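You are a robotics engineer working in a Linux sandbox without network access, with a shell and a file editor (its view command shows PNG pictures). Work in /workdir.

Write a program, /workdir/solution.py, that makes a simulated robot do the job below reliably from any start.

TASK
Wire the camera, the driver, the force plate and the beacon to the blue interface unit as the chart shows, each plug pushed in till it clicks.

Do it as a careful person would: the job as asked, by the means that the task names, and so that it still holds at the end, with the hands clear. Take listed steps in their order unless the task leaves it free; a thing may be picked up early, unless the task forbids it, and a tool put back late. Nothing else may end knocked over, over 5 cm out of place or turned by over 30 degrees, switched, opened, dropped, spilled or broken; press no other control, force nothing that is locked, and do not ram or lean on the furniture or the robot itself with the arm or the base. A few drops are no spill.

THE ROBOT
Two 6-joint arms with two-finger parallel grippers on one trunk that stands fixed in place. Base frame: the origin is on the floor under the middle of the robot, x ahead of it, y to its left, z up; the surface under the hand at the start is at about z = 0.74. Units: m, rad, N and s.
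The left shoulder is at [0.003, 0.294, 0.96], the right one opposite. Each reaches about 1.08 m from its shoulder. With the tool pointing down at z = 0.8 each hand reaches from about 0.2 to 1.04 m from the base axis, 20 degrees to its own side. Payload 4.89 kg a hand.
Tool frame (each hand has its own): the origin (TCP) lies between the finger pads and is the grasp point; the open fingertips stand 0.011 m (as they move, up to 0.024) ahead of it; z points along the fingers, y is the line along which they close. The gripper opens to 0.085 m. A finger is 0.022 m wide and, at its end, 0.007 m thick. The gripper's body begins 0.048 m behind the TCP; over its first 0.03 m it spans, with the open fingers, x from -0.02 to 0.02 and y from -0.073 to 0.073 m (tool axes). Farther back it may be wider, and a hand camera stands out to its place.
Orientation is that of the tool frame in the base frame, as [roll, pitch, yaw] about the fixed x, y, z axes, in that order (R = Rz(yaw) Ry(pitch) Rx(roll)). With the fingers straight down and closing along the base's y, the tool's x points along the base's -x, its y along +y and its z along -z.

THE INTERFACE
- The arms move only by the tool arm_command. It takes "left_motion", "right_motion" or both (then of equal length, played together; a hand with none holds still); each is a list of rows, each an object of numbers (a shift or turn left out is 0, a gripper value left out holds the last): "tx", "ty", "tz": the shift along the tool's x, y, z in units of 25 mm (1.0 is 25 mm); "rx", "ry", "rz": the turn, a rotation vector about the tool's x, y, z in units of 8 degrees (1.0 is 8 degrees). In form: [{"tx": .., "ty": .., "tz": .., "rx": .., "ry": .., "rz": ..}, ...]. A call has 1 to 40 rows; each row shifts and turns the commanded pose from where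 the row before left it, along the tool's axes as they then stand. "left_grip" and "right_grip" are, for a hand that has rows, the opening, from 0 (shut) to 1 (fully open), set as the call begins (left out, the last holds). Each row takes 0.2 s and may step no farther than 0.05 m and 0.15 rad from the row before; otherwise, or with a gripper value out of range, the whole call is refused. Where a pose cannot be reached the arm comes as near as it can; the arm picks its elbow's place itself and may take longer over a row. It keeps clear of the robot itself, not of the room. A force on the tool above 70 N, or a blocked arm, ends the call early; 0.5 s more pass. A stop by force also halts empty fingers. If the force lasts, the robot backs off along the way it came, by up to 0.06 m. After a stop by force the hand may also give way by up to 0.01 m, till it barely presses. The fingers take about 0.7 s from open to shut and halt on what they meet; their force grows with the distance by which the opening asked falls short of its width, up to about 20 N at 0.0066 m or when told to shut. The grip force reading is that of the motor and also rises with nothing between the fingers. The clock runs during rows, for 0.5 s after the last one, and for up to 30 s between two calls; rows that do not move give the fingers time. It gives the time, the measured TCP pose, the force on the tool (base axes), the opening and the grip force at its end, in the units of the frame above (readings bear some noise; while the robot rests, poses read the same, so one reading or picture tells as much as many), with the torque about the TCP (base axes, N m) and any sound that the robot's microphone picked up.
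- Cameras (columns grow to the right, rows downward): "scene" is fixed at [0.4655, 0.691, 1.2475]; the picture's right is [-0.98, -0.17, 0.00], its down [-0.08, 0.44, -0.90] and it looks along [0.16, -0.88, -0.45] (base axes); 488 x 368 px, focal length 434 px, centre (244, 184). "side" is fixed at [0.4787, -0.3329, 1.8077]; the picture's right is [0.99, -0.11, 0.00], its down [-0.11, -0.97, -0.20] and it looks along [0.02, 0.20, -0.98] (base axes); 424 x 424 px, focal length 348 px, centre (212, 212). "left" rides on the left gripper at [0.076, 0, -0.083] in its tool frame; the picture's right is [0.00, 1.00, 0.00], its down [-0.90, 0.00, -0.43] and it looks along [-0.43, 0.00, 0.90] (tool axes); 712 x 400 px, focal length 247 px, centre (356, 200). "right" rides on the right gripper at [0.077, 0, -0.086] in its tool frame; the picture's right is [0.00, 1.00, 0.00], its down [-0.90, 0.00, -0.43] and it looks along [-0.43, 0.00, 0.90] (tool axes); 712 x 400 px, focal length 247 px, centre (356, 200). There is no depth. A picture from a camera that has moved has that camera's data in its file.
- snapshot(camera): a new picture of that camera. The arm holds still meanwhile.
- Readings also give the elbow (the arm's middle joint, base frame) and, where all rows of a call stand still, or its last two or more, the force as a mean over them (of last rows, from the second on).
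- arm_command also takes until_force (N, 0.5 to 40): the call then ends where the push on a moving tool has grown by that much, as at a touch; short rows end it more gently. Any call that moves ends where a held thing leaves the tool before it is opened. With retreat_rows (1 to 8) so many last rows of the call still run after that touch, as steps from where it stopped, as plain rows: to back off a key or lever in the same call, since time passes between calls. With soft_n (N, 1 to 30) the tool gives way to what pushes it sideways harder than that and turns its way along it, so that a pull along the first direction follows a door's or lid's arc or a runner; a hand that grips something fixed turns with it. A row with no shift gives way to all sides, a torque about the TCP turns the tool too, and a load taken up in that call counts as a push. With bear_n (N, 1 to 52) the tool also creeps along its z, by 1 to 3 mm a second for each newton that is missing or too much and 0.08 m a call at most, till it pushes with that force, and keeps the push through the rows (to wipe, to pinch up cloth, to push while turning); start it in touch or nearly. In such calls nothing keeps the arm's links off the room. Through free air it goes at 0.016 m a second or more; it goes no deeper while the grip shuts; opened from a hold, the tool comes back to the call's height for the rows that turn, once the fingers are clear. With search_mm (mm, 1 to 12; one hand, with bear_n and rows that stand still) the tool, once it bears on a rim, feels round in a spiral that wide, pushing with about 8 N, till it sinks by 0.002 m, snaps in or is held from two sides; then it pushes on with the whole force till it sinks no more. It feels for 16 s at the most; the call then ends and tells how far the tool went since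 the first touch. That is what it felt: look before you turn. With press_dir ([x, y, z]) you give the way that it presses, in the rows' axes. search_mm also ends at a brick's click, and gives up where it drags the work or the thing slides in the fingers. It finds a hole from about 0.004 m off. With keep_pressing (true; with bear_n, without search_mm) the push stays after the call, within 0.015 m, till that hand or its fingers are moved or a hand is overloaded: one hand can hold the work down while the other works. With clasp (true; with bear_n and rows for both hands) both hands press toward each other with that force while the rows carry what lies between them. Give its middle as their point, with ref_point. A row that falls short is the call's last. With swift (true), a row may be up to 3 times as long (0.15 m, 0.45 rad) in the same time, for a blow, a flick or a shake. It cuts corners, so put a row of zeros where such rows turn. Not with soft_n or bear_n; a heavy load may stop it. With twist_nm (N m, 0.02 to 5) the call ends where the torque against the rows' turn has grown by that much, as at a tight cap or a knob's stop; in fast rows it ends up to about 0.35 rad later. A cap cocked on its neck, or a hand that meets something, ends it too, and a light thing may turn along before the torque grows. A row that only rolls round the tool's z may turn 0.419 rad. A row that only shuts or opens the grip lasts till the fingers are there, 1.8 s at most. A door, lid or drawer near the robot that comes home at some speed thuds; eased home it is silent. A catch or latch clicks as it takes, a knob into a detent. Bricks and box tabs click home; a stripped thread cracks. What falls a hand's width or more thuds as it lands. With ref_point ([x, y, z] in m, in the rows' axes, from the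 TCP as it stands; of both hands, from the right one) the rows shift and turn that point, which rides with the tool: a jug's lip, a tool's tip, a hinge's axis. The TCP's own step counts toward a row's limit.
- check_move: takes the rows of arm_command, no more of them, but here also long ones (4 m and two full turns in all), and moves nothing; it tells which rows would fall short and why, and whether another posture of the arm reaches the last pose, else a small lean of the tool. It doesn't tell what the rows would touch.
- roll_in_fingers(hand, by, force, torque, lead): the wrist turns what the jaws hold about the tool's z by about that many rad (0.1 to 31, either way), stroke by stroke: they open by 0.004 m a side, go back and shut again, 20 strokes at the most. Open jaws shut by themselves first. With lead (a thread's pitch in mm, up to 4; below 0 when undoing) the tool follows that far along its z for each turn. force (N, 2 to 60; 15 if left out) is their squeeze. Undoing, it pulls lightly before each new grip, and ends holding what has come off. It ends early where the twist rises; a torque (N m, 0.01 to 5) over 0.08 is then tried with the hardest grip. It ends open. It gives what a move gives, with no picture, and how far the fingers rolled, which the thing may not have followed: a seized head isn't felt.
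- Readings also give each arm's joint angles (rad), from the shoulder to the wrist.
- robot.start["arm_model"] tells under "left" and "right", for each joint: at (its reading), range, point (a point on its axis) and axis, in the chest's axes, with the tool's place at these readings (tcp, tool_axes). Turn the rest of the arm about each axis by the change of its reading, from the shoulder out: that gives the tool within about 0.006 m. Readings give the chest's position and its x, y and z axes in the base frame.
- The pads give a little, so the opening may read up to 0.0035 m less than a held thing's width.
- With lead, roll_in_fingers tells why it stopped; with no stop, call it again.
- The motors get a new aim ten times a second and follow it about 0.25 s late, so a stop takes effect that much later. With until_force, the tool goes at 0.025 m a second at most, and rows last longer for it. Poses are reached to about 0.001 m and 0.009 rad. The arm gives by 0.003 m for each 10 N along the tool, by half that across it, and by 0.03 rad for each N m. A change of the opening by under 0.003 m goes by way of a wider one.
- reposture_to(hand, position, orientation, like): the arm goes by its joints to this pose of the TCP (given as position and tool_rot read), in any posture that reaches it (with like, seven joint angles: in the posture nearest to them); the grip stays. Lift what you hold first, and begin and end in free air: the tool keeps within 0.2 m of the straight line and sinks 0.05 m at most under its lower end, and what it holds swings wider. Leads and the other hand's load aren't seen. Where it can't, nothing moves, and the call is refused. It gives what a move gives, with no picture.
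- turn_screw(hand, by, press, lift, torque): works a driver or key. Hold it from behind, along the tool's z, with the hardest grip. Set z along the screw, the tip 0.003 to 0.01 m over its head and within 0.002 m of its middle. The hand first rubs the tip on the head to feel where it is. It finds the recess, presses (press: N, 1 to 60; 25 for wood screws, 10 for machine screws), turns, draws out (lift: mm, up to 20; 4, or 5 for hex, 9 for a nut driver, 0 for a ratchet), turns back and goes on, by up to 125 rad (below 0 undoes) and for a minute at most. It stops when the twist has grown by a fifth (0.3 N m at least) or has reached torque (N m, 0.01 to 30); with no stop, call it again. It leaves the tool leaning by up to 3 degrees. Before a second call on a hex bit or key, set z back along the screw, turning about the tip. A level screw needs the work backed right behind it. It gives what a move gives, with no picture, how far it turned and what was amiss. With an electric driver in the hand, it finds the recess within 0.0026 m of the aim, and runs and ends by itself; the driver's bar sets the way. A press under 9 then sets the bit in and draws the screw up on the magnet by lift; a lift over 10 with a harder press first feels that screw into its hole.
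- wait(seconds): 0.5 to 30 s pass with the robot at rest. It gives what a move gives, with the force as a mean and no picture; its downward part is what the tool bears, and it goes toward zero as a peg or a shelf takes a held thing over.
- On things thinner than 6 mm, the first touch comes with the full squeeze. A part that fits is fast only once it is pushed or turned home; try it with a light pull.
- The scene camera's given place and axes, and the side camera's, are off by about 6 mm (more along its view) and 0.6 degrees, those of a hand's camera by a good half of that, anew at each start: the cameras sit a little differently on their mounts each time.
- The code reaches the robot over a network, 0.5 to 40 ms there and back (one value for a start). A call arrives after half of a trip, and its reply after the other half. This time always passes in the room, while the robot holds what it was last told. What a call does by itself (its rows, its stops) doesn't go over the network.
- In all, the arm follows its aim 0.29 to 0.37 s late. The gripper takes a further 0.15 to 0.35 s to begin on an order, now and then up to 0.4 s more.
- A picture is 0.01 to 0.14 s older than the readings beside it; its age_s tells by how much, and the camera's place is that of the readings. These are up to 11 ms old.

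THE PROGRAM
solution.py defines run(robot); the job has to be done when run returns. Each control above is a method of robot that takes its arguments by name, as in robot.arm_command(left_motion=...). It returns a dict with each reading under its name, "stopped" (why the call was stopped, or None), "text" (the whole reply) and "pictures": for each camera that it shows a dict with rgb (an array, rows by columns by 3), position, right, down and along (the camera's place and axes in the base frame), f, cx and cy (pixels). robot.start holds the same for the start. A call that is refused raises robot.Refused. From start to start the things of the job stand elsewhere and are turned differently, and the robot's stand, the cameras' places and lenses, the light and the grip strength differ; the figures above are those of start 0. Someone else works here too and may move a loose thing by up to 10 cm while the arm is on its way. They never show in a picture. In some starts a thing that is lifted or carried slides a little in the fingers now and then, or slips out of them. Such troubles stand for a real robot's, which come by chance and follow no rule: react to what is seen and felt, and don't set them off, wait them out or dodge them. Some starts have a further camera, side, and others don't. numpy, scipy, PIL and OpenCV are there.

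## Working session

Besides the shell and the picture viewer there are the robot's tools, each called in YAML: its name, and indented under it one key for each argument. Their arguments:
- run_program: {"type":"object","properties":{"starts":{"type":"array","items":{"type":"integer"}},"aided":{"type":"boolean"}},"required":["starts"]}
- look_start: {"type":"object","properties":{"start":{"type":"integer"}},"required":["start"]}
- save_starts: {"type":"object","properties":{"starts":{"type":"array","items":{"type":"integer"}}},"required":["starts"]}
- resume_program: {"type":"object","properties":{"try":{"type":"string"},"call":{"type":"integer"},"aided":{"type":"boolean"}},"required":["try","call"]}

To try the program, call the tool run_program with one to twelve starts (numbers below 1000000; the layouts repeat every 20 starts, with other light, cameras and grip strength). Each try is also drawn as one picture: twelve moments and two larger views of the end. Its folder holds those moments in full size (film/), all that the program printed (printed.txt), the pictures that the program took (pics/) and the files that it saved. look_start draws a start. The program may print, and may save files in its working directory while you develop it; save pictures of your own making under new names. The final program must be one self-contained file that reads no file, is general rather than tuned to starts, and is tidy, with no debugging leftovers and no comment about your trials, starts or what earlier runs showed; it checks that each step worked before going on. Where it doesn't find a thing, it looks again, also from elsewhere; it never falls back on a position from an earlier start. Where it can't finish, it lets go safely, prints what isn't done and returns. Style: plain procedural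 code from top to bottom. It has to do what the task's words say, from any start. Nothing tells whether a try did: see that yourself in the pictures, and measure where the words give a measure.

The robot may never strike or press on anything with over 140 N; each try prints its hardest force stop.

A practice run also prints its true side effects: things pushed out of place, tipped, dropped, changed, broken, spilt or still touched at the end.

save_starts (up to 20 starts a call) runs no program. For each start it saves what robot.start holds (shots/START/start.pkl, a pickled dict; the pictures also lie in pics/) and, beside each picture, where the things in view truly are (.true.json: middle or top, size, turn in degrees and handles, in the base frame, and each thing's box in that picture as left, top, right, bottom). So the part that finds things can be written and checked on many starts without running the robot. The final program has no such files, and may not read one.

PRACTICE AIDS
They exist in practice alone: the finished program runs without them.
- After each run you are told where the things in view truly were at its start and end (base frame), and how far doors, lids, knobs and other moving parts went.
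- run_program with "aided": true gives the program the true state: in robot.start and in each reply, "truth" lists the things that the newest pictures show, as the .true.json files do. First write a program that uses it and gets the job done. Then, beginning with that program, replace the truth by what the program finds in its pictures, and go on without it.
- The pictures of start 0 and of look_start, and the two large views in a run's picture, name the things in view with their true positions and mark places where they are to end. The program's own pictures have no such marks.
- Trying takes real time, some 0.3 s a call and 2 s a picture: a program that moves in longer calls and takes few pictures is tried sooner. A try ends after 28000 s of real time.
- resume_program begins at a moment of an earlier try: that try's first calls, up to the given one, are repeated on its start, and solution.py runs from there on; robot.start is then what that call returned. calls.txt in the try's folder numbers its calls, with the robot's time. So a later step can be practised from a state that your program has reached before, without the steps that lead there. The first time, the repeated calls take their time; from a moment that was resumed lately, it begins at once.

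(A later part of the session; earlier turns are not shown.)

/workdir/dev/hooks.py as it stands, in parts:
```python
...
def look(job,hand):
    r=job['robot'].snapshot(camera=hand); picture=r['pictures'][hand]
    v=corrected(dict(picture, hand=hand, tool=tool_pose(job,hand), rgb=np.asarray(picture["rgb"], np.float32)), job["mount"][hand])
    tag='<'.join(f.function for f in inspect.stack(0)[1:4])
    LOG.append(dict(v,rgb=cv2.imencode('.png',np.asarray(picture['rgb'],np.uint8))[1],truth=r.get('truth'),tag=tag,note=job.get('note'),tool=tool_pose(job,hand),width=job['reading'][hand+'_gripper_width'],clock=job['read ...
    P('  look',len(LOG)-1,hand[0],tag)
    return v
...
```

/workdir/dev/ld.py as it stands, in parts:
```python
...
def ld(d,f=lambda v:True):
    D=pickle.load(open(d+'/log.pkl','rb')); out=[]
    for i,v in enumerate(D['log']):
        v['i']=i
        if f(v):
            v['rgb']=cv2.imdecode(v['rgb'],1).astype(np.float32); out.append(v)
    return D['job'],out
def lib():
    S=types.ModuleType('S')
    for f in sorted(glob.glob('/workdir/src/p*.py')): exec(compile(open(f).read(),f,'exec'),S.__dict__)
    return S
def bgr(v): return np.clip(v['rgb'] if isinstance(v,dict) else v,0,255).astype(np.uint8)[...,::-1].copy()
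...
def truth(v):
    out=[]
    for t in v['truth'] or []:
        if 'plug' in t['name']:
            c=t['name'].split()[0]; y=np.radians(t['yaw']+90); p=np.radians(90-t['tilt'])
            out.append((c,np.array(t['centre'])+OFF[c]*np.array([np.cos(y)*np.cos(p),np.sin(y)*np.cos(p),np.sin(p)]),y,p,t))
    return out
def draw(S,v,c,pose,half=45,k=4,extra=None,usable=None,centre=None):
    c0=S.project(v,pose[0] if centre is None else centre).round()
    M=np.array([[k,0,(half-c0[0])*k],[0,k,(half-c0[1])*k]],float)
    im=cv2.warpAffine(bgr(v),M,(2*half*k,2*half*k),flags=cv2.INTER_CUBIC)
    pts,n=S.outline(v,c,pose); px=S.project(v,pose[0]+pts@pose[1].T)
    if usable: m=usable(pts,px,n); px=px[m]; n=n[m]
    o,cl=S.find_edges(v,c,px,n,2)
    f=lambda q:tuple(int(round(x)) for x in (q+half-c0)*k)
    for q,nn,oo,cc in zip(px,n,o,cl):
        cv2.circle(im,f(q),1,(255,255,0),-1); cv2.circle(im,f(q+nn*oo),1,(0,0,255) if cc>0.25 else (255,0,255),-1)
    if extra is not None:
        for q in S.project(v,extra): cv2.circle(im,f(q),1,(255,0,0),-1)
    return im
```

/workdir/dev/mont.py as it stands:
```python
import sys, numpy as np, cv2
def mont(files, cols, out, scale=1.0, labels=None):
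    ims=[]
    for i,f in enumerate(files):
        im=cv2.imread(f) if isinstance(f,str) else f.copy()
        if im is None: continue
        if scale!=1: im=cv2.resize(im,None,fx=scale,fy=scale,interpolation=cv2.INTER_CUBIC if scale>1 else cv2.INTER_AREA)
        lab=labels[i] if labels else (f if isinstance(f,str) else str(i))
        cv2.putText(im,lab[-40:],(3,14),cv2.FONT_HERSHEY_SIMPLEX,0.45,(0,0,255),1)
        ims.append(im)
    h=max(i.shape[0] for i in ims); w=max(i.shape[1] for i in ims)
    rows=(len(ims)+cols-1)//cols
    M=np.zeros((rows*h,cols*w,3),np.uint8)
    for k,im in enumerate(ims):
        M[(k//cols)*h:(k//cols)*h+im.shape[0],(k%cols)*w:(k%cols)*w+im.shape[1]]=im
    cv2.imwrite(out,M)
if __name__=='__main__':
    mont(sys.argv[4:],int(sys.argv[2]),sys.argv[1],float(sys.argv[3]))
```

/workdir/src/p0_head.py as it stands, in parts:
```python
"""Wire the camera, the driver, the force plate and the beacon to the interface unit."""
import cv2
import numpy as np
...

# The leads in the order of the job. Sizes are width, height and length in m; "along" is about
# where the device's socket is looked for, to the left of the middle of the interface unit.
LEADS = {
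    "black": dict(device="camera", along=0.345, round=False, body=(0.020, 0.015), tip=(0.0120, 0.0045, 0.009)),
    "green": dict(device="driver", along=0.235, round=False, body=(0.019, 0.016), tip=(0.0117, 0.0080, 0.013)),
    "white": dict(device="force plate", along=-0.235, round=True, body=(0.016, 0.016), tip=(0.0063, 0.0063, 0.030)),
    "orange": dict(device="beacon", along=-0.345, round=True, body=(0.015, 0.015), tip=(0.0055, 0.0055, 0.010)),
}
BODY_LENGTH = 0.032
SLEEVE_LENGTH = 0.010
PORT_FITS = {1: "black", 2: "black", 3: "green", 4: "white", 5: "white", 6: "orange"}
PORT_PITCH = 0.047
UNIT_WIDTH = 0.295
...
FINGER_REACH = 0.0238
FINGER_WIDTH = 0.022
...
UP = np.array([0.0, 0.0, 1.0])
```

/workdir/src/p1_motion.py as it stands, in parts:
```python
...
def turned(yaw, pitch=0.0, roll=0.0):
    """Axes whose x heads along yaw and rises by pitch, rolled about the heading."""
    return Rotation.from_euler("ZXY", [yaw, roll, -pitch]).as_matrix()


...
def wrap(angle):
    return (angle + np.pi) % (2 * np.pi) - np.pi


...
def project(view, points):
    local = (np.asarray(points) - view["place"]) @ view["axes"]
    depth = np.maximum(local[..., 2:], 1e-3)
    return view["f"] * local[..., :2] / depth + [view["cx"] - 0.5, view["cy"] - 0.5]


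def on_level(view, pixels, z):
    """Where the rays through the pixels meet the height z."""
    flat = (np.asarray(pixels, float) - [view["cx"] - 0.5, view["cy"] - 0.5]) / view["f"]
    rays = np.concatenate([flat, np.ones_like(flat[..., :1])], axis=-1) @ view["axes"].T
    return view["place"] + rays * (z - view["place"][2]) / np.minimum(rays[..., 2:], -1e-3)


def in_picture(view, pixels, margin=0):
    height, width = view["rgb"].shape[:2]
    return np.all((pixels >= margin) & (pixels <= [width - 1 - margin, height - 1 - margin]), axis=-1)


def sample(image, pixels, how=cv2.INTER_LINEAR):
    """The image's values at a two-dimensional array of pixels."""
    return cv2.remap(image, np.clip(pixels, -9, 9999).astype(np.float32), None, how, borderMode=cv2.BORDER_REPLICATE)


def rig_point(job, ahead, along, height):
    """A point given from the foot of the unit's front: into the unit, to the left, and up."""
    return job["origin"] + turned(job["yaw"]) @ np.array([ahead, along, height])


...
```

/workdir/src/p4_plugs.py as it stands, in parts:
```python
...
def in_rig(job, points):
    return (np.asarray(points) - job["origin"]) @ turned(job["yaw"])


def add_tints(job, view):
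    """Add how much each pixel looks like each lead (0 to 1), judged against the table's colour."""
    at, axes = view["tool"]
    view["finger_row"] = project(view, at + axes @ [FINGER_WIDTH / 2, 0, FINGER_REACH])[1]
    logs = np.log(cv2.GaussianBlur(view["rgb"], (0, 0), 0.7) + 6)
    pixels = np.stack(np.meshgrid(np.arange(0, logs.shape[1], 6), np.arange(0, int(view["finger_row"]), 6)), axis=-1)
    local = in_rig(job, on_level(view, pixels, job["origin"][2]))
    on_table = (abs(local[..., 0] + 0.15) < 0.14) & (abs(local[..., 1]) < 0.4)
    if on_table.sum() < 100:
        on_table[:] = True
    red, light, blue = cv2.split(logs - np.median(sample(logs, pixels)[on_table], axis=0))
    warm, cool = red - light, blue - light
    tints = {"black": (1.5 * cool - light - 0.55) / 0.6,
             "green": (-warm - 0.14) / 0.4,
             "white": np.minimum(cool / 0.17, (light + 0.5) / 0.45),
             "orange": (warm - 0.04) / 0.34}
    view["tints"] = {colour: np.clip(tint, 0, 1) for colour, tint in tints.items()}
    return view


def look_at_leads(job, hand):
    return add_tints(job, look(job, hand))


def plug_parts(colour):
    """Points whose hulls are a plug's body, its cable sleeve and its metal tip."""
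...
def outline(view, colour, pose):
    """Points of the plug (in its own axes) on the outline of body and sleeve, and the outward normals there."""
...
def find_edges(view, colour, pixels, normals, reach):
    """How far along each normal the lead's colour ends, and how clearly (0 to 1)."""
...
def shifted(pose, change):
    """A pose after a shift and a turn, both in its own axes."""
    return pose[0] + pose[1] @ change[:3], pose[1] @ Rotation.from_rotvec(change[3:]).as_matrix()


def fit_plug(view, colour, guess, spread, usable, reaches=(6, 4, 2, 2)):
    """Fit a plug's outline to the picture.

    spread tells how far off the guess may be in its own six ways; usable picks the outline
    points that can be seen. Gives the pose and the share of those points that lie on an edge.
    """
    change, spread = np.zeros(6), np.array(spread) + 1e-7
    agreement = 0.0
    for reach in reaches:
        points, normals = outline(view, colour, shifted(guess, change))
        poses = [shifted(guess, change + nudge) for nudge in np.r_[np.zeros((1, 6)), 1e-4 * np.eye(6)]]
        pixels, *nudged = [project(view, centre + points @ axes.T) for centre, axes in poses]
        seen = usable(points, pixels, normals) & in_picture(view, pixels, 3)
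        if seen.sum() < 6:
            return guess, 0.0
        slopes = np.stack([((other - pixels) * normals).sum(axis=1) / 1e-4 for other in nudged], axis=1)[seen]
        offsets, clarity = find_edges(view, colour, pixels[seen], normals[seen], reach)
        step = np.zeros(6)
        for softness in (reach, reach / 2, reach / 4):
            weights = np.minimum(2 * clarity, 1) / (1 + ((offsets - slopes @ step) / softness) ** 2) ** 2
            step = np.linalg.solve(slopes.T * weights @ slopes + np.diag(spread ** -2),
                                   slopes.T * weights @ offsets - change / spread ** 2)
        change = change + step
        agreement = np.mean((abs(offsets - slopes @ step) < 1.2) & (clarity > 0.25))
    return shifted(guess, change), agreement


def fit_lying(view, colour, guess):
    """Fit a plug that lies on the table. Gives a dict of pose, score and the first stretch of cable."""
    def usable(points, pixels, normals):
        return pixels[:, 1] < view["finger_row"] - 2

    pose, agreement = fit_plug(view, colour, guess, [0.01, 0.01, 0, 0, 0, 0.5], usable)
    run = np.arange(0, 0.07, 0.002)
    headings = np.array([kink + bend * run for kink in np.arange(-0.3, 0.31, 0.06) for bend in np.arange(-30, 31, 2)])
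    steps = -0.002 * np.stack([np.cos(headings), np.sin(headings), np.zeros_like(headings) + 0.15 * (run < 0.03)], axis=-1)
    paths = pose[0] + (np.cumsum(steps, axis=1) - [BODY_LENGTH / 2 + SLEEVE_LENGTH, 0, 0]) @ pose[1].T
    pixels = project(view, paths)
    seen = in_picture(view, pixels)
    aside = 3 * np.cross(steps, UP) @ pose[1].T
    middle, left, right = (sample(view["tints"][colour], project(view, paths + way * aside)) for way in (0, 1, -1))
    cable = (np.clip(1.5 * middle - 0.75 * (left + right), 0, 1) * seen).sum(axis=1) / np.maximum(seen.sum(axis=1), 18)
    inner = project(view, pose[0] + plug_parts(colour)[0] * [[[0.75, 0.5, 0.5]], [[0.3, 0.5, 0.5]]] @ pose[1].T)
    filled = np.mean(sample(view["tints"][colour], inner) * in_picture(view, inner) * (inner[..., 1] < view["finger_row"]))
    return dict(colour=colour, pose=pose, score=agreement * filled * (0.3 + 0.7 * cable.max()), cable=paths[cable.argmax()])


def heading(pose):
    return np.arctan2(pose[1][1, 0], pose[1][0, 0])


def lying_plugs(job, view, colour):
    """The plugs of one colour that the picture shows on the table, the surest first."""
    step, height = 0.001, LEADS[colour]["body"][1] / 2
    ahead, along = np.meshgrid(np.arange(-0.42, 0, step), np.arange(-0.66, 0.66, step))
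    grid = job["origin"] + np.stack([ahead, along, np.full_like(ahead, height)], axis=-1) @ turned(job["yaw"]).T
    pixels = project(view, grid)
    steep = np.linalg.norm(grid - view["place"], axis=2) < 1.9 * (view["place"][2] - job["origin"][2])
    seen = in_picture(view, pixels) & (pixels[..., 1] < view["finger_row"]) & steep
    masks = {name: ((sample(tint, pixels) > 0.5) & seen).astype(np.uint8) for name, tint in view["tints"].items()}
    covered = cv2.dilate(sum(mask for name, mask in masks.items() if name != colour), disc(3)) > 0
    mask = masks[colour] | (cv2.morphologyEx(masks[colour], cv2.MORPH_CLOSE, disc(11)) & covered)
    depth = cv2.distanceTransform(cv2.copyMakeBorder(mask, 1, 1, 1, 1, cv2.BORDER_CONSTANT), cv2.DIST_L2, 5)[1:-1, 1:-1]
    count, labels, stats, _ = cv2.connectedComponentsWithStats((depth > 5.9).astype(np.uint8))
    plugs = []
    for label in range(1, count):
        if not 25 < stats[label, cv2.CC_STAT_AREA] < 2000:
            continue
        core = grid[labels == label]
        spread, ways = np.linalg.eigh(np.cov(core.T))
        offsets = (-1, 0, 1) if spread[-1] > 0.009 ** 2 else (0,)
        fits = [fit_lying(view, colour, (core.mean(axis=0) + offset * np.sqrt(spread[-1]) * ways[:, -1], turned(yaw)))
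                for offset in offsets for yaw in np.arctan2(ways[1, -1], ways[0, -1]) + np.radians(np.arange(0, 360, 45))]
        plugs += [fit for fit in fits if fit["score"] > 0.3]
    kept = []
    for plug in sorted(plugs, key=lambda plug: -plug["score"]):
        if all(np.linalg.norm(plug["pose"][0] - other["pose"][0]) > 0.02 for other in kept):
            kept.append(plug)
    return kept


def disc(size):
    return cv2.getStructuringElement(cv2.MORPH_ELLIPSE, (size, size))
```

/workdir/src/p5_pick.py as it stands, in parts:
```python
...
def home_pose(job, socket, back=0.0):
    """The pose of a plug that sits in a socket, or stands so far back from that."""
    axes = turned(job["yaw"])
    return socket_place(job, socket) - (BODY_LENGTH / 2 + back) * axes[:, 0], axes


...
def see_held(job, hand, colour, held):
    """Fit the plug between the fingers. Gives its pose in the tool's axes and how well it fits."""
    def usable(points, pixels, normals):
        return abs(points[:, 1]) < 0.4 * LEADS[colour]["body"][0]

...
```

View /workdir/v/a.png

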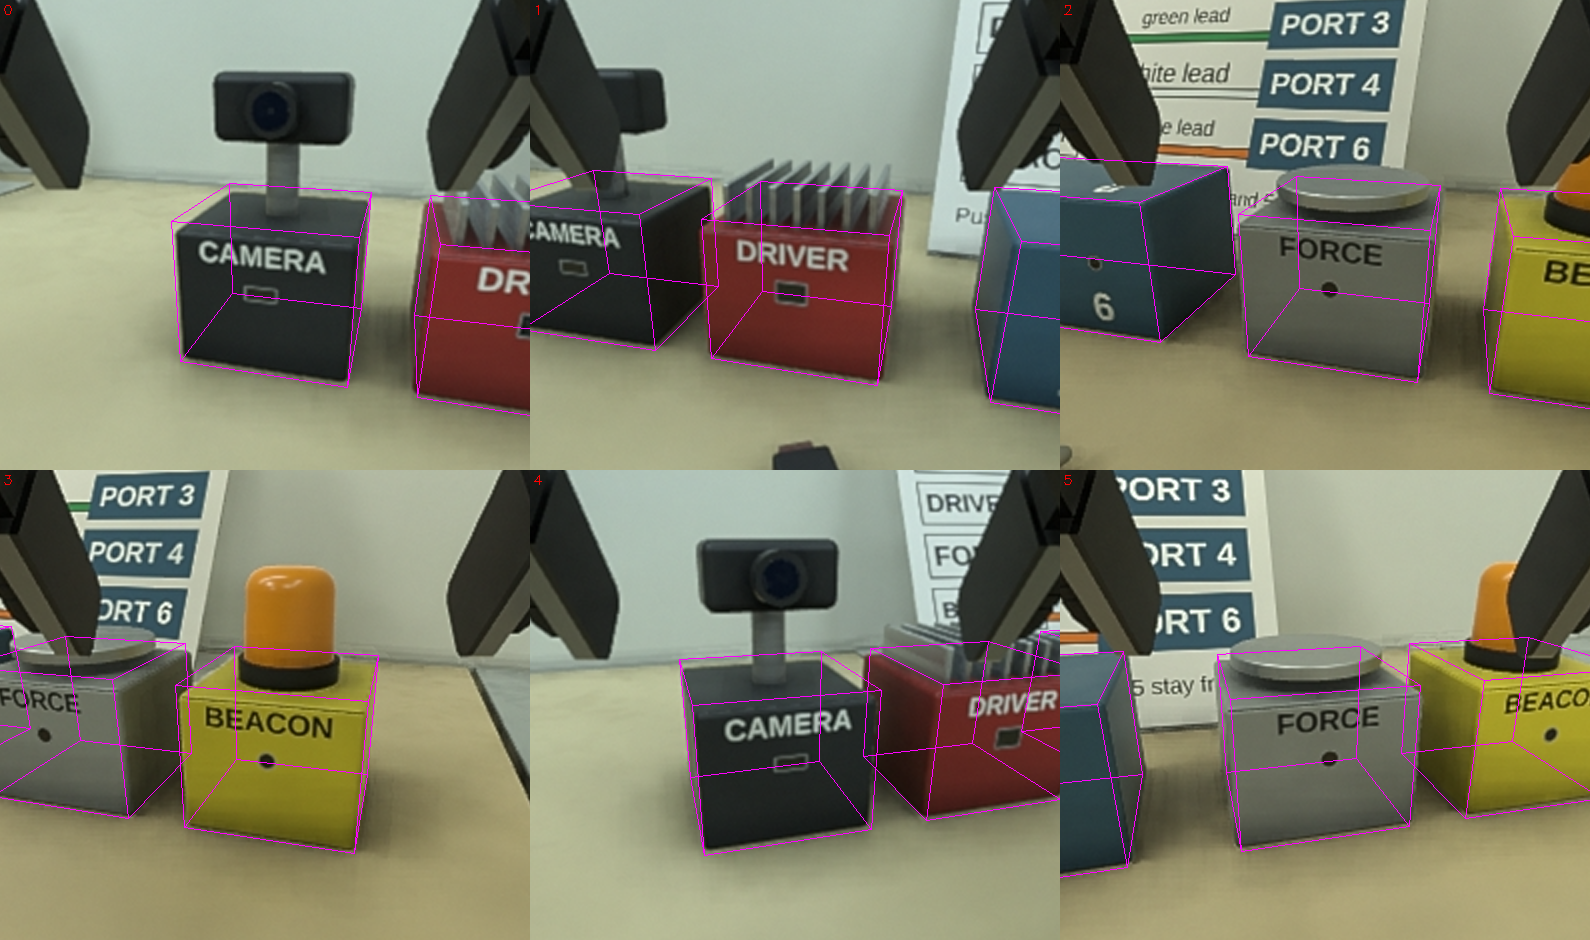

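```bash
cd /workdir && python3 - <<'E'
import re
p='src/p0_head.py'; s=open(p).read()
s=s.replace('''# The leads in the order of the job. Sizes are width, height and length in m; "along" is about
# where the device's socket is looked for, to the left of the middle of the interface unit.
LEADS = {
    "black": dict(device="camera", along=0.345, round=False, body=(0.020, 0.015), tip=(0.0120, 0.0045, 0.009)),
    "green": dict(device="driver", along=0.235, round=False, body=(0.019, 0.016), tip=(0.0117, 0.0080, 0.013)),
    "white": dict(device="force plate", along=-0.235, round=True, body=(0.016, 0.016), tip=(0.0063, 0.0063, 0.030)),
    "orange": dict(device="beacon", along=-0.345, round=True, body=(0.015, 0.015), tip=(0.0055, 0.0055, 0.010)),
}''','''# The leads in the order of the job. Sizes are width, height and length in m. "along" is about where
# the device's socket is looked for, to the left of the unit's middle; "top" is the device's height.
LEADS = {
    "black": dict(device="camera", along=0.345, top=0.14,
                  round=False, body=(0.020, 0.015), tip=(0.0120, 0.0045, 0.009)),
    "green": dict(device="driver", along=0.235, top=0.09,
                  round=False, body=(0.019, 0.016), tip=(0.0117, 0.0080, 0.013)),
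    "white": dict(device="force plate", along=-0.235, top=0.09,
                  round=True, body=(0.016, 0.016), tip=(0.0063, 0.0063, 0.030)),
    "orange": dict(device="beacon", along=-0.345, top=0.14,
                   round=True, body=(0.015, 0.015), tip=(0.0055, 0.0055, 0.010)),
}''')
open(p,'w').write(s)
p='src/p4_plugs.py'; s=open(p).read()
a=s.index('def add_tints'); b=s.index('def look_at_leads')
s=s[:a]+'''def rig_boxes(job):
    """The lowest and highest corners, in the rig's axes, of the unit, the devices and the seated plugs."""
    boxes = [((0, -UNIT_WIDTH / 2, 0), (0.09, UNIT_WIDTH / 2, 0.072))]
    for lead in LEADS.values():
        along = job["sockets"][lead["device"]][1]
        boxes.append(((0, along - 0.04, 0), (0.08, along + 0.04, 0.068)))
        boxes.append(((0.005, along - 0.034, 0), (0.07, along + 0.034, lead["top"])))
    for socket in job["clicked"]:
        boxes.append(job["sockets"][socket] + np.array([(-BODY_LENGTH - 0.004, -0.01, -0.008), (0, 0.01, 0.008)]))
    return np.array(boxes)


def add_tints(job, view):
    """Add how much each pixel looks like each lead (0 to 1), and where neither rig nor fingers hide the table."""
    at, axes = view["tool"]
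    view["open"] = np.ones(view["rgb"].shape[:2], np.float32)
    view["open"][int(project(view, at + axes @ [FINGER_WIDTH / 2, 0, FINGER_REACH])[1]) - 2:] = 0
    for low, high in rig_boxes(job):
        corners = [rig_point(job, *corner) for corner in itertools.product(*zip(low - 0.002, high + 0.002))]
        pixels = np.clip(project(view, corners), -30000, 30000).round().astype(np.int32)
        cv2.fillConvexPoly(view["open"], cv2.convexHull(pixels), 0)
    logs = np.log(cv2.GaussianBlur(view["rgb"], (0, 0), 0.7) + 6)
    pixels = np.stack(np.meshgrid(np.arange(0, logs.shape[1], 6), np.arange(0, logs.shape[0], 6)), axis=-1)
    local = in_rig(job, on_level(view, pixels, job["origin"][2]))
    on_table = (abs(local[..., 0] + 0.15) < 0.14) & (abs(local[..., 1]) < 0.4) & in_the_open(view, pixels)
    if on_table.sum() < 100:
        on_table[:] = True
    red, light, blue = cv2.split(logs - np.median(sample(logs, pixels)[on_table], axis=0))
    warm, cool = red - light, blue - light
    tints = {"black": (1.5 * cool - light - 0.55) / 0.6,
             "green": (-warm - 0.14) / 0.4,
             "white": np.minimum(cool / 0.17, (light + 0.5) / 0.45),
             "orange": (warm - 0.04) / 0.34}
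    view["tints"] = {colour: np.clip(tint, 0, 1) for colour, tint in tints.items()}
    return view


def in_the_open(view, pixels):
    return in_picture(view, pixels, 1) & (sample(view["open"], pixels) > 0.9)


'''+s[b:]
a=s.index('def fit_lying'); b=s.index('def heading')
s=s[:a]+'''def cable_arc(job, view, colour, start, yaw):
    """The arc from a point along a heading that best follows a cable, and how well it does (0 to 1)."""
    run = np.arange(0, 0.06, CABLE_STEP)
    yaws = yaw + np.array([kink + bend * run for kink in np.arange(-0.3, 0.31, 0.06) for bend in np.arange(-30, 31, 2)])
    steps = CABLE_STEP * np.stack([np.cos(yaws), np.sin(yaws), np.full_like(yaws, -0.15)], axis=-1)
    paths = start + np.cumsum(steps, axis=1)
    paths[..., 2] = np.maximum(paths[..., 2], job["origin"][2] + 0.003)
    seen = in_the_open(view, project(view, paths))
    aside = 3 * np.cross(steps, UP)
    middle, left, right = (sample(view["tints"][colour], project(view, paths + way * aside)) for way in (0, 1, -1))
    scores = (np.clip(1.5 * middle - 0.75 * (left + right), 0, 1) * seen).sum(axis=1) / np.maximum(seen.sum(axis=1), 16)
    return paths[scores.argmax()], scores.max()


def trace_cable(job, plug):
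    """Points along a lying plug's cable, for as far as it is clearly seen."""
    path = plug["cable"][:18]
    for _ in range(5):
        way = path[-1] - path[-2]
        arc, score = cable_arc(job, plug["view"], plug["colour"], path[-1], np.arctan2(way[1], way[0]))
        if score < 0.35:
            break
        path = np.concatenate([path, arc[:18]])
    return path


def fit_lying(job, view, colour, guess):
    """Fit a plug that lies on the table. Gives a dict with its pose, a score and the first stretch of cable."""
    def usable(points, pixels):
        return in_the_open(view, pixels[None])[0]

    pose, agreement = fit_plug(view, colour, guess, [0.01, 0.01, 0, 0, 0, 0.5], usable)
    sleeve_end = pose[0] - (BODY_LENGTH / 2 + SLEEVE_LENGTH) * pose[1][:, 0]
    cable, followed = cable_arc(job, view, colour, sleeve_end, heading(pose) + np.pi)
    inner = project(view, pose[0] + plug_parts(colour)[0] * [[[0.75, 0.5, 0.5]], [[0.3, 0.5, 0.5]]] @ pose[1].T)
    seen = in_the_open(view, inner)
    filled = np.mean(sample(view["tints"][colour], inner) * seen) / max(seen.mean(), 0.7)
    return dict(colour=colour, pose=pose, score=agreement * filled * (0.3 + 0.7 * followed), cable=cable, view=view)


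'''+s[b:]
s=s.replace('usable(points, pixels, normals) &','usable(points, pixels) &')
s=s.replace('np.arange(-0.42, 0, step)','np.arange(-0.42, 0.06, step)')
s=s.replace('seen = in_picture(view, pixels) & (pixels[..., 1] < view["finger_row"]) & steep','seen = in_the_open(view, pixels) & steep')
s=s.replace('fit_lying(view, colour, (core','fit_lying(job, view, colour, (core')
open(p,'w').write(s)
p='src/p0_head.py'; s=open(p).read()
s=s.replace('import cv2','import itertools\n\nimport cv2').replace('SLEEVE_LENGTH = 0.010','SLEEVE_LENGTH = 0.010\nCABLE_STEP = 0.002')
open(p,'w').write(s)
E
sed -i 's/def usable(points, pixels, normals)/def usable(points, pixels)/' src/p5_pick.py
sed -i "s/origin=job\['origin'\].copy(),/origin=job['origin'].copy(),clicked=set(job['clicked']),/" dev/hooks.py
cat > dev/evalplugs.py <<'E'
import sys; sys.path.insert(0,'/workdir/dev')
from ld import *
from multiprocessing import Pool
S=lib()
def one(d):
    job,vs=ld(d,lambda v:'survey' in v['tag'] or 'hover' in v['tag'])
    out=[];ims=[];stats=[]
    for v in vs:
        T=truth(v)
        job['clicked']=v.get('clicked') or {s for s in job['sockets'] if any(np.linalg.norm(t[1]-S.home_pose(job,s)[0])<0.006 for t in T)}
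        S.add_tints(job,v); kind='s' if 'survey' in v['tag'] else 'h'
        for c in S.LEADS:
            Tc=[t for t in T if t[0]==c and t[1][2]<0.77]
            ps=S.lying_plugs(job,v,c)
            for p in ps:
                m=[t for t in Tc if np.linalg.norm(t[1]-p['pose'][0])<0.012 and abs(S.wrap(t[2]-S.heading(p['pose'])))<0.4]
                if not m: out.append(f"FP {d} {v['i']} {kind} {c} {p['score']:.2f}"); ims.append((draw(S,v,c,p['pose'],40,3,p['cable']),f"FP{d[-2:]} {v['i']} {c} {p['score']:.2f}"))
            for t in Tc:
                px=S.project(v,t[1]); ang=np.degrees(np.arctan2(np.linalg.norm((t[1]-v['place'])[:2]),v['place'][2]-0.74))
                if px[1]<25 or not S.in_the_open(v,px[None,None])[0,0] or ang>48 or (kind=='h' and np.linalg.norm((t[1]-v['tool'][0])[:2])>0.02): continue
                m=[p for p in ps if np.linalg.norm(t[1]-p['pose'][0])<0.012]
                sc=m[0]['score'] if m else 0
                if m: stats.append((kind,c,sc,*(1000*S.turned(t[2]).T@(m[0]['pose'][0]-t[1]))[:2],np.degrees(S.wrap(S.heading(m[0]['pose'])-t[2]))))
                if sc<0.6:
                    f=S.fit_lying(job,v,c,(t[1],S.turned(t[2])))
                    out.append(f"LOW {d} {v['i']} {kind} {c} {sc:.2f} fromtruth {f['score']:.2f}"); ims.append((draw(S,v,c,f['pose'],40,3,f['cable']),f"LOW{d[-2:]} {v['i']} {c} {sc:.2f}"))
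    return out,ims,stats
if __name__=='__main__':
    R=Pool(6).map(one,sorted(glob.glob(sys.argv[1])))
    out,ims,stats=(sum((r[k] for r in R),[]) for k in range(3))
    print('\n'.join(out[:40]))
    for kind in 'sh':
        for c in S.LEADS:
            a=np.array([s[2:] for s in stats if s[0]==kind and s[1]==c]); print(kind,c,len(a),'mean',a.mean(0).round(2),'sd',a.std(0).round(2),'max',abs(a).max(0).round(1))
    if ims: mont([i[0] for i in ims[:24]],6,'/workdir/v/a.png',1,[i[1] for i in ims[:24]])
E
sed -i 's/usable(pts,px,n)/usable(pts,px)/' dev/ld.py; nproc; export OMP_NUM_THREADS=1; time python3 dev/evalplugs.py 'runs/00[89]*'
```

```text
2
LOW runs/008_start0 23 s black 0.50 fromtruth 0.49
LOW runs/008_start0 23 s black 0.55 fromtruth 0.54
LOW runs/008_start0 24 s black 0.43 fromtruth 0.43
FP runs/008_start0 24 s white 0.55
LOW runs/008_start0 25 s black 0.56 fromtruth 0.55
LOW runs/008_start0 25 s black 0.54 fromtruth 0.54
LOW runs/008_start0 32 s black 0.58 fromtruth 0.57
LOW runs/008_start0 60 s orange 0.00 fromtruth 0.34
LOW runs/009_start21 58 s orange 0.36 fromtruth 0.33
FP runs/009_start22 38 h white 0.32
FP runs/009_start27 40 s white 0.46
FP runs/009_start27 40 s white 0.45
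FP runs/009_start27 40 s white 0.40
FP runs/009_start27 52 s white 0.40
FP runs/009_start27 52 s white 0.39
FP runs/009_start27 52 s white 0.32
LOW runs/009_start30 51 s orange 0.50 fromtruth 0.52
LOW runs/009_start30 58 s orange 0.55 fromtruth 0.56
LOW runs/009_start30 65 s orange 0.52 fromtruth 0.52
s black 31 mean [ 0.87 -0.2  -0.3   0.05] sd [0.18 0.53 0.66 0.53] max [1.  1.4 1.8 1.1]
s green 74 mean [ 0.98  0.24 -0.12 -0.15] sd [0.05 0.57 0.83 0.57] max [1.  1.4 2.3 1.5]
s white 109 mean [ 0.99  0.76 -0.27 -0.37] sd [0.04 0.82 1.12 1.09] max [1.  2.7 3.1 5.6]
s orange 88 mean [ 0.97  0.73 -0.04 -0.08] sd [0.11 0.92 0.74 0.99] max [1.  2.7 1.8 7.6]
h black 18 mean [ 0.99  0.19 -0.19  0.12] sd [0.03 0.51 0.63 0.35] max [1.  1.2 1.2 0.7]
h green 19 mean [ 0.98  0.37 -0.11  0.04] sd [0.03 0.32 0.54 0.33] max [1.  0.9 1.2 0.7]
h white 22 mean [ 0.99  0.59 -0.07  0.28] sd [0.02 0.82 0.54 0.61] max [1.  2.4 1.3 1.5]
h orange 18 mean [ 1.    0.74 -0.01  0.03] sd [0.   0.71 0.76 0.36] max [1.  1.8 1.6 0.8]
real	0m50.454s
user	1m30.762s
sys	0m5.054s
```

View /workdir/v/a.png

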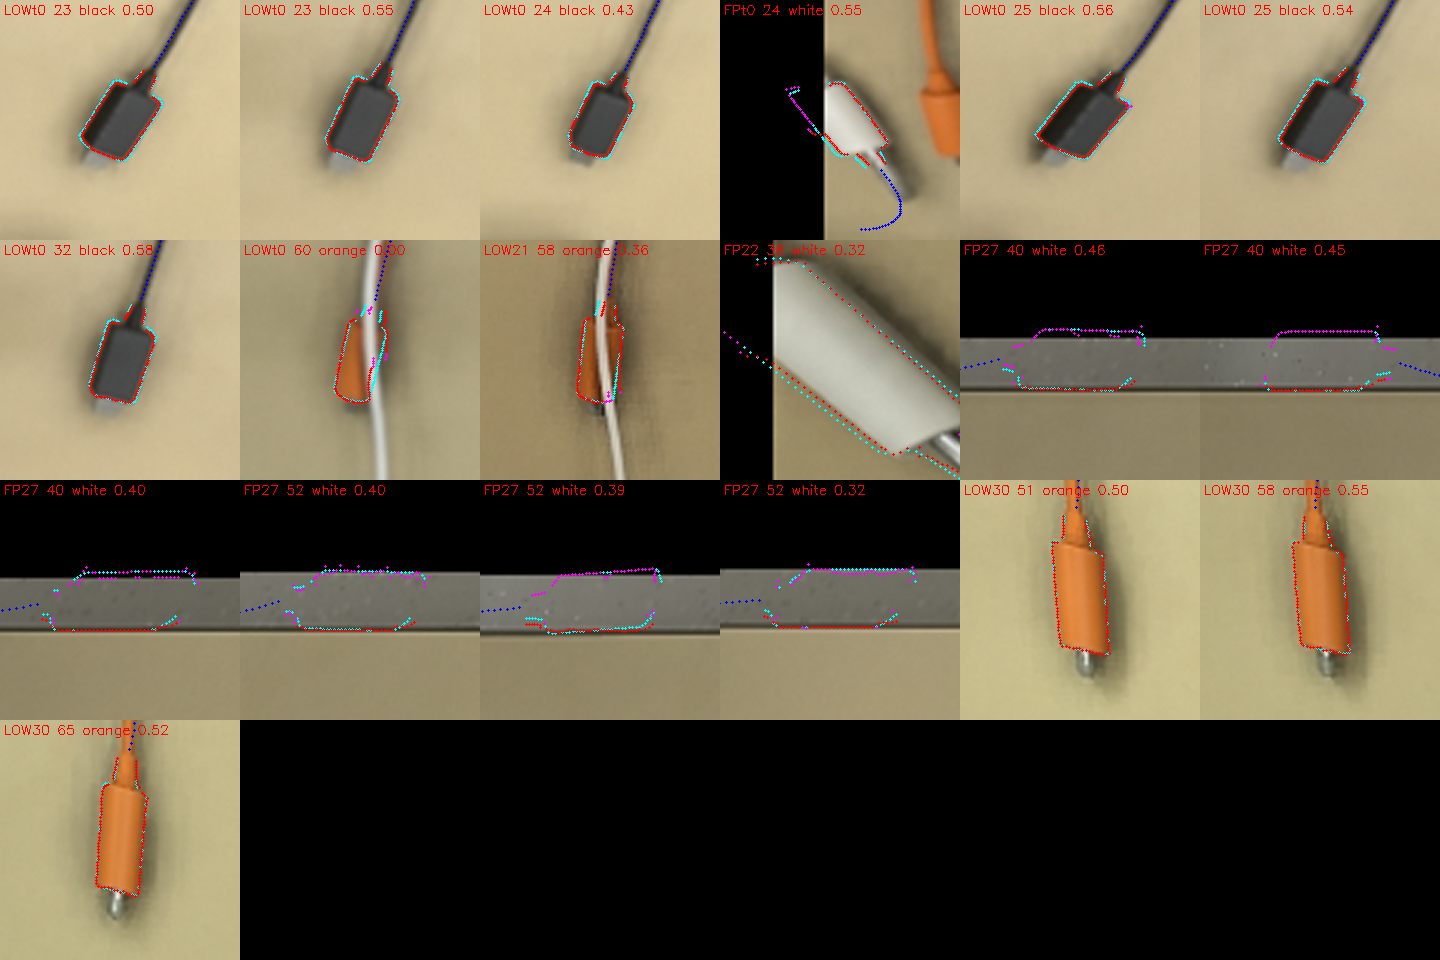

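```bash
cd /workdir && python3 - <<'E'
p='src/p4_plugs.py'; s=open(p).read()
a=s.index('def fit_plug'); b=s.index('def cable_arc')
s=s[:a]+'''def fit_plug(view, colour, guess, spread, usable):
    """Fit a plug's outline to the picture, where blur may swell or shrink it a little.

    spread tells how far off the guess may be in its own six ways; usable picks the outline
    points that can be seen. Gives the pose and the share of those points that lie on an edge.
    """
    change, spread = np.zeros(6), np.r_[spread, 0.2] + 1e-7
    agreement = 0.0
    for reach in (6, 4, 2, 2):
        points, normals = outline(view, colour, shifted(guess, change))
        poses = [shifted(guess, change + nudge) for nudge in np.r_[np.zeros((1, 6)), 1e-4 * np.eye(6)]]
        pixels, *nudged = [project(view, centre + points @ axes.T) for centre, axes in poses]
        seen = usable(points, pixels)
        if seen.sum() < 6 or not in_picture(view, pixels, 3).all():
            return guess, 0.0
        slopes = [((other - pixels) * normals).sum(axis=1) / 1e-4 for other in nudged]
        slopes = np.stack(slopes + [np.full(len(pixels), reach == 2)], axis=1)[seen]
        offsets, clarity = find_edges(view, colour, pixels[seen], normals[seen], reach)
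        step = np.zeros(7)
        for softness in (reach, reach / 2, reach / 4):
            weights = np.minimum(2 * clarity, 1) / (1 + ((offsets - slopes @ step) / softness) ** 2) ** 2
            step = np.linalg.solve(slopes.T * weights @ slopes + np.diag(spread ** -2),
                                   slopes.T * weights @ offsets - np.r_[change, 0] / spread ** 2)
        change = change + step[:6]
        agreement = np.mean((abs(offsets - slopes @ step) < 1.2) & (clarity > 0.25))
    return shifted(guess, change), agreement


'''+s[b:]
a=s.index('def fit_lying'); b=s.index('def heading')
s=s[:a]+'''def in_sight(view, colour, pixels):
    """Tells for each pixel whether a lead could be seen there, with no other lead across it."""
    tints = {name: sample(tint, pixels) for name, tint in view["tints"].items()}
    return in_the_open(view, pixels) & (np.max(list(tints.values()), axis=0) - tints[colour] < 0.6)


def fit_lying(job, view, colour, guess):
    """Fit a plug that lies on the table. Gives a dict with its pose, a score and the first stretch of cable."""
    pose, agreement = fit_plug(view, colour, guess, [0.01, 0.01, 0, 0, 0, 0.5],
                               lambda points, pixels: in_sight(view, colour, pixels[None])[0])
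    sleeve_end = pose[0] - (BODY_LENGTH / 2 + SLEEVE_LENGTH) * pose[1][:, 0]
    cable, followed = cable_arc(job, view, colour, sleeve_end, heading(pose) + np.pi)
    inner = project(view, pose[0] + plug_parts(colour)[0] * [[[0.75, 0.6, 0.6]], [[0.3, 0.6, 0.6]]] @ pose[1].T)
    seen = in_sight(view, colour, inner)
    filled = np.mean(sample(view["tints"][colour], inner) * seen) / max(seen.mean(), 0.7)
    return dict(colour=colour, pose=pose, score=agreement * filled * (0.3 + 0.7 * followed), cable=cable, view=view)


'''+s[b:]
s=s.replace('mask = masks[colour] | (cv2.morphologyEx(masks[colour], cv2.MORPH_CLOSE, disc(11)) & covered)','mask = masks[colour] | (cv2.dilate(masks[colour], disc(9)) & covered)')
open(p,'w').write(s)
E
sed -i 's/Pool(6)/Pool(2)/' dev/evalplugs.py; export OMP_NUM_THREADS=1; time python3 dev/evalplugs.py 'runs/00[89]*'
```

```text
LOW runs/008_start0 23 s black 0.51 fromtruth 0.49
LOW runs/008_start0 23 s black 0.56 fromtruth 0.55
LOW runs/008_start0 24 s black 0.44 fromtruth 0.44
LOW runs/008_start0 25 s black 0.54 fromtruth 0.54
LOW runs/008_start0 25 s black 0.55 fromtruth 0.54
LOW runs/008_start0 32 s black 0.59 fromtruth 0.59
LOW runs/008_start0 60 s orange 0.52 fromtruth 0.50
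LOW runs/009_start21 58 s orange 0.59 fromtruth 0.54
FP runs/009_start27 39 s white 0.36
LOW runs/009_start30 51 s orange 0.51 fromtruth 0.52
LOW runs/009_start30 58 s orange 0.55 fromtruth 0.56
LOW runs/009_start30 65 s orange 0.52 fromtruth 0.52
s black 31 mean [ 0.87  0.   -0.27  0.1 ] sd [0.18 0.59 0.63 0.41] max [1.  1.3 1.3 0.9]
s green 74 mean [ 0.98  0.38 -0.13 -0.11] sd [0.05 0.59 0.83 0.58] max [1.  1.5 2.3 2.5]
s white 109 mean [ 0.99  0.77 -0.28 -0.29] sd [0.04 0.79 1.11 1.15] max [1.  2.5 2.9 6. ]
s orange 89 mean [ 0.97  0.69 -0.03 -0.04] sd [0.11 0.93 0.73 0.8 ] max [1.  2.6 1.8 5.1]
h black 18 mean [ 0.99  0.27 -0.19  0.19] sd [0.03 0.51 0.63 0.37] max [1.  1.1 1.2 0.7]
h green 19 mean [ 0.99  0.47 -0.11  0.12] sd [0.02 0.35 0.54 0.34] max [1.  1.  1.2 0.6]
h white 22 mean [ 0.98  0.58 -0.06  0.29] sd [0.02 0.82 0.54 0.61] max [1.  2.4 1.3 1.5]
h orange 18 mean [ 1.    0.69 -0.01  0.04] sd [0.   0.72 0.76 0.35] max [1.  1.7 1.6 0.8]
real	0m45.966s
user	1m24.684s
sys	0m3.680s
```

View /workdir/v/a.png

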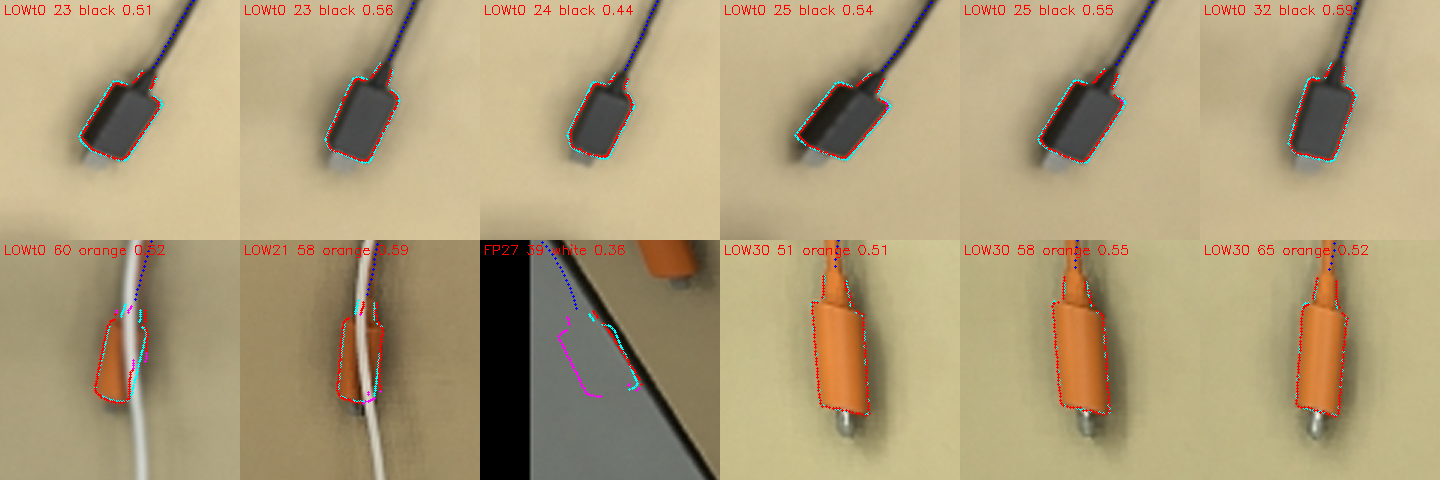

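```bash
cd /workdir && python3 - <<'E'
import sys; sys.path.insert(0,'dev')
from ld import *
S=lib()
ims=[]
for d,i in (('008_start0',23),('009_start23',38),('009_start27',37),('009_start26',52)):
    job,vs=ld('runs/'+d,lambda v:v['i']==i); job['clicked']=set()
    v=S.add_tints(job,vs[0])
    if i==23:
      for p in S.lying_plugs(job,v,'black'):
        print(p['score'],S.sample(v['tints']['black'],S.project(v,p['cable'])[None]).round(2), S.sample(v['rgb'],S.project(v,p['cable'])[None])[0,::6].round(),S.sample(v['tints']['black'],S.project(v,p['pose'][0])[None,None]))
    t=v['tints']; im=np.dstack([t['black']+t['white'],t['green']+t['white'],t['orange']+t['white']]).clip(0,1)*255*(0.4+0.6*v['open'][...,None])
    ims+=[bgr(v)[:300],im.astype(np.uint8)[:300]]
mont(ims,2,'v/a.png')
E
```

```text
0.5615542352078933 [[0.46 0.4  0.41 0.3  0.2  0.32 0.25 0.3  0.39 0.35 0.32 0.36 0.34 0.3  0.35 0.33 0.25 0.27 0.42 0.43 0.37 0.32 0.35 0.36 0.31 0.24 0.27 0.24 0.1  0.11]] [[69. 62. 50.]
 [75. 68. 53.]
 [72. 66. 52.]
 [65. 58. 45.]
 [73. 66. 52.]] [[0.890486]]
0.5075081395760305 [[0.35 0.27 0.19 0.14 0.13 0.12 0.18 0.2  0.19 0.21 0.26 0.39 0.36 0.35 0.32 0.33 0.37 0.39 0.39 0.38 0.36 0.21 0.17 0.21 0.21 0.21 0.23 0.26 0.22 0.19]] [[69. 62. 47.]
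 [80. 74. 57.]
 [70. 64. 49.]
 [65. 60. 46.]
 [75. 68. 52.]] [[0.86877316]]
```

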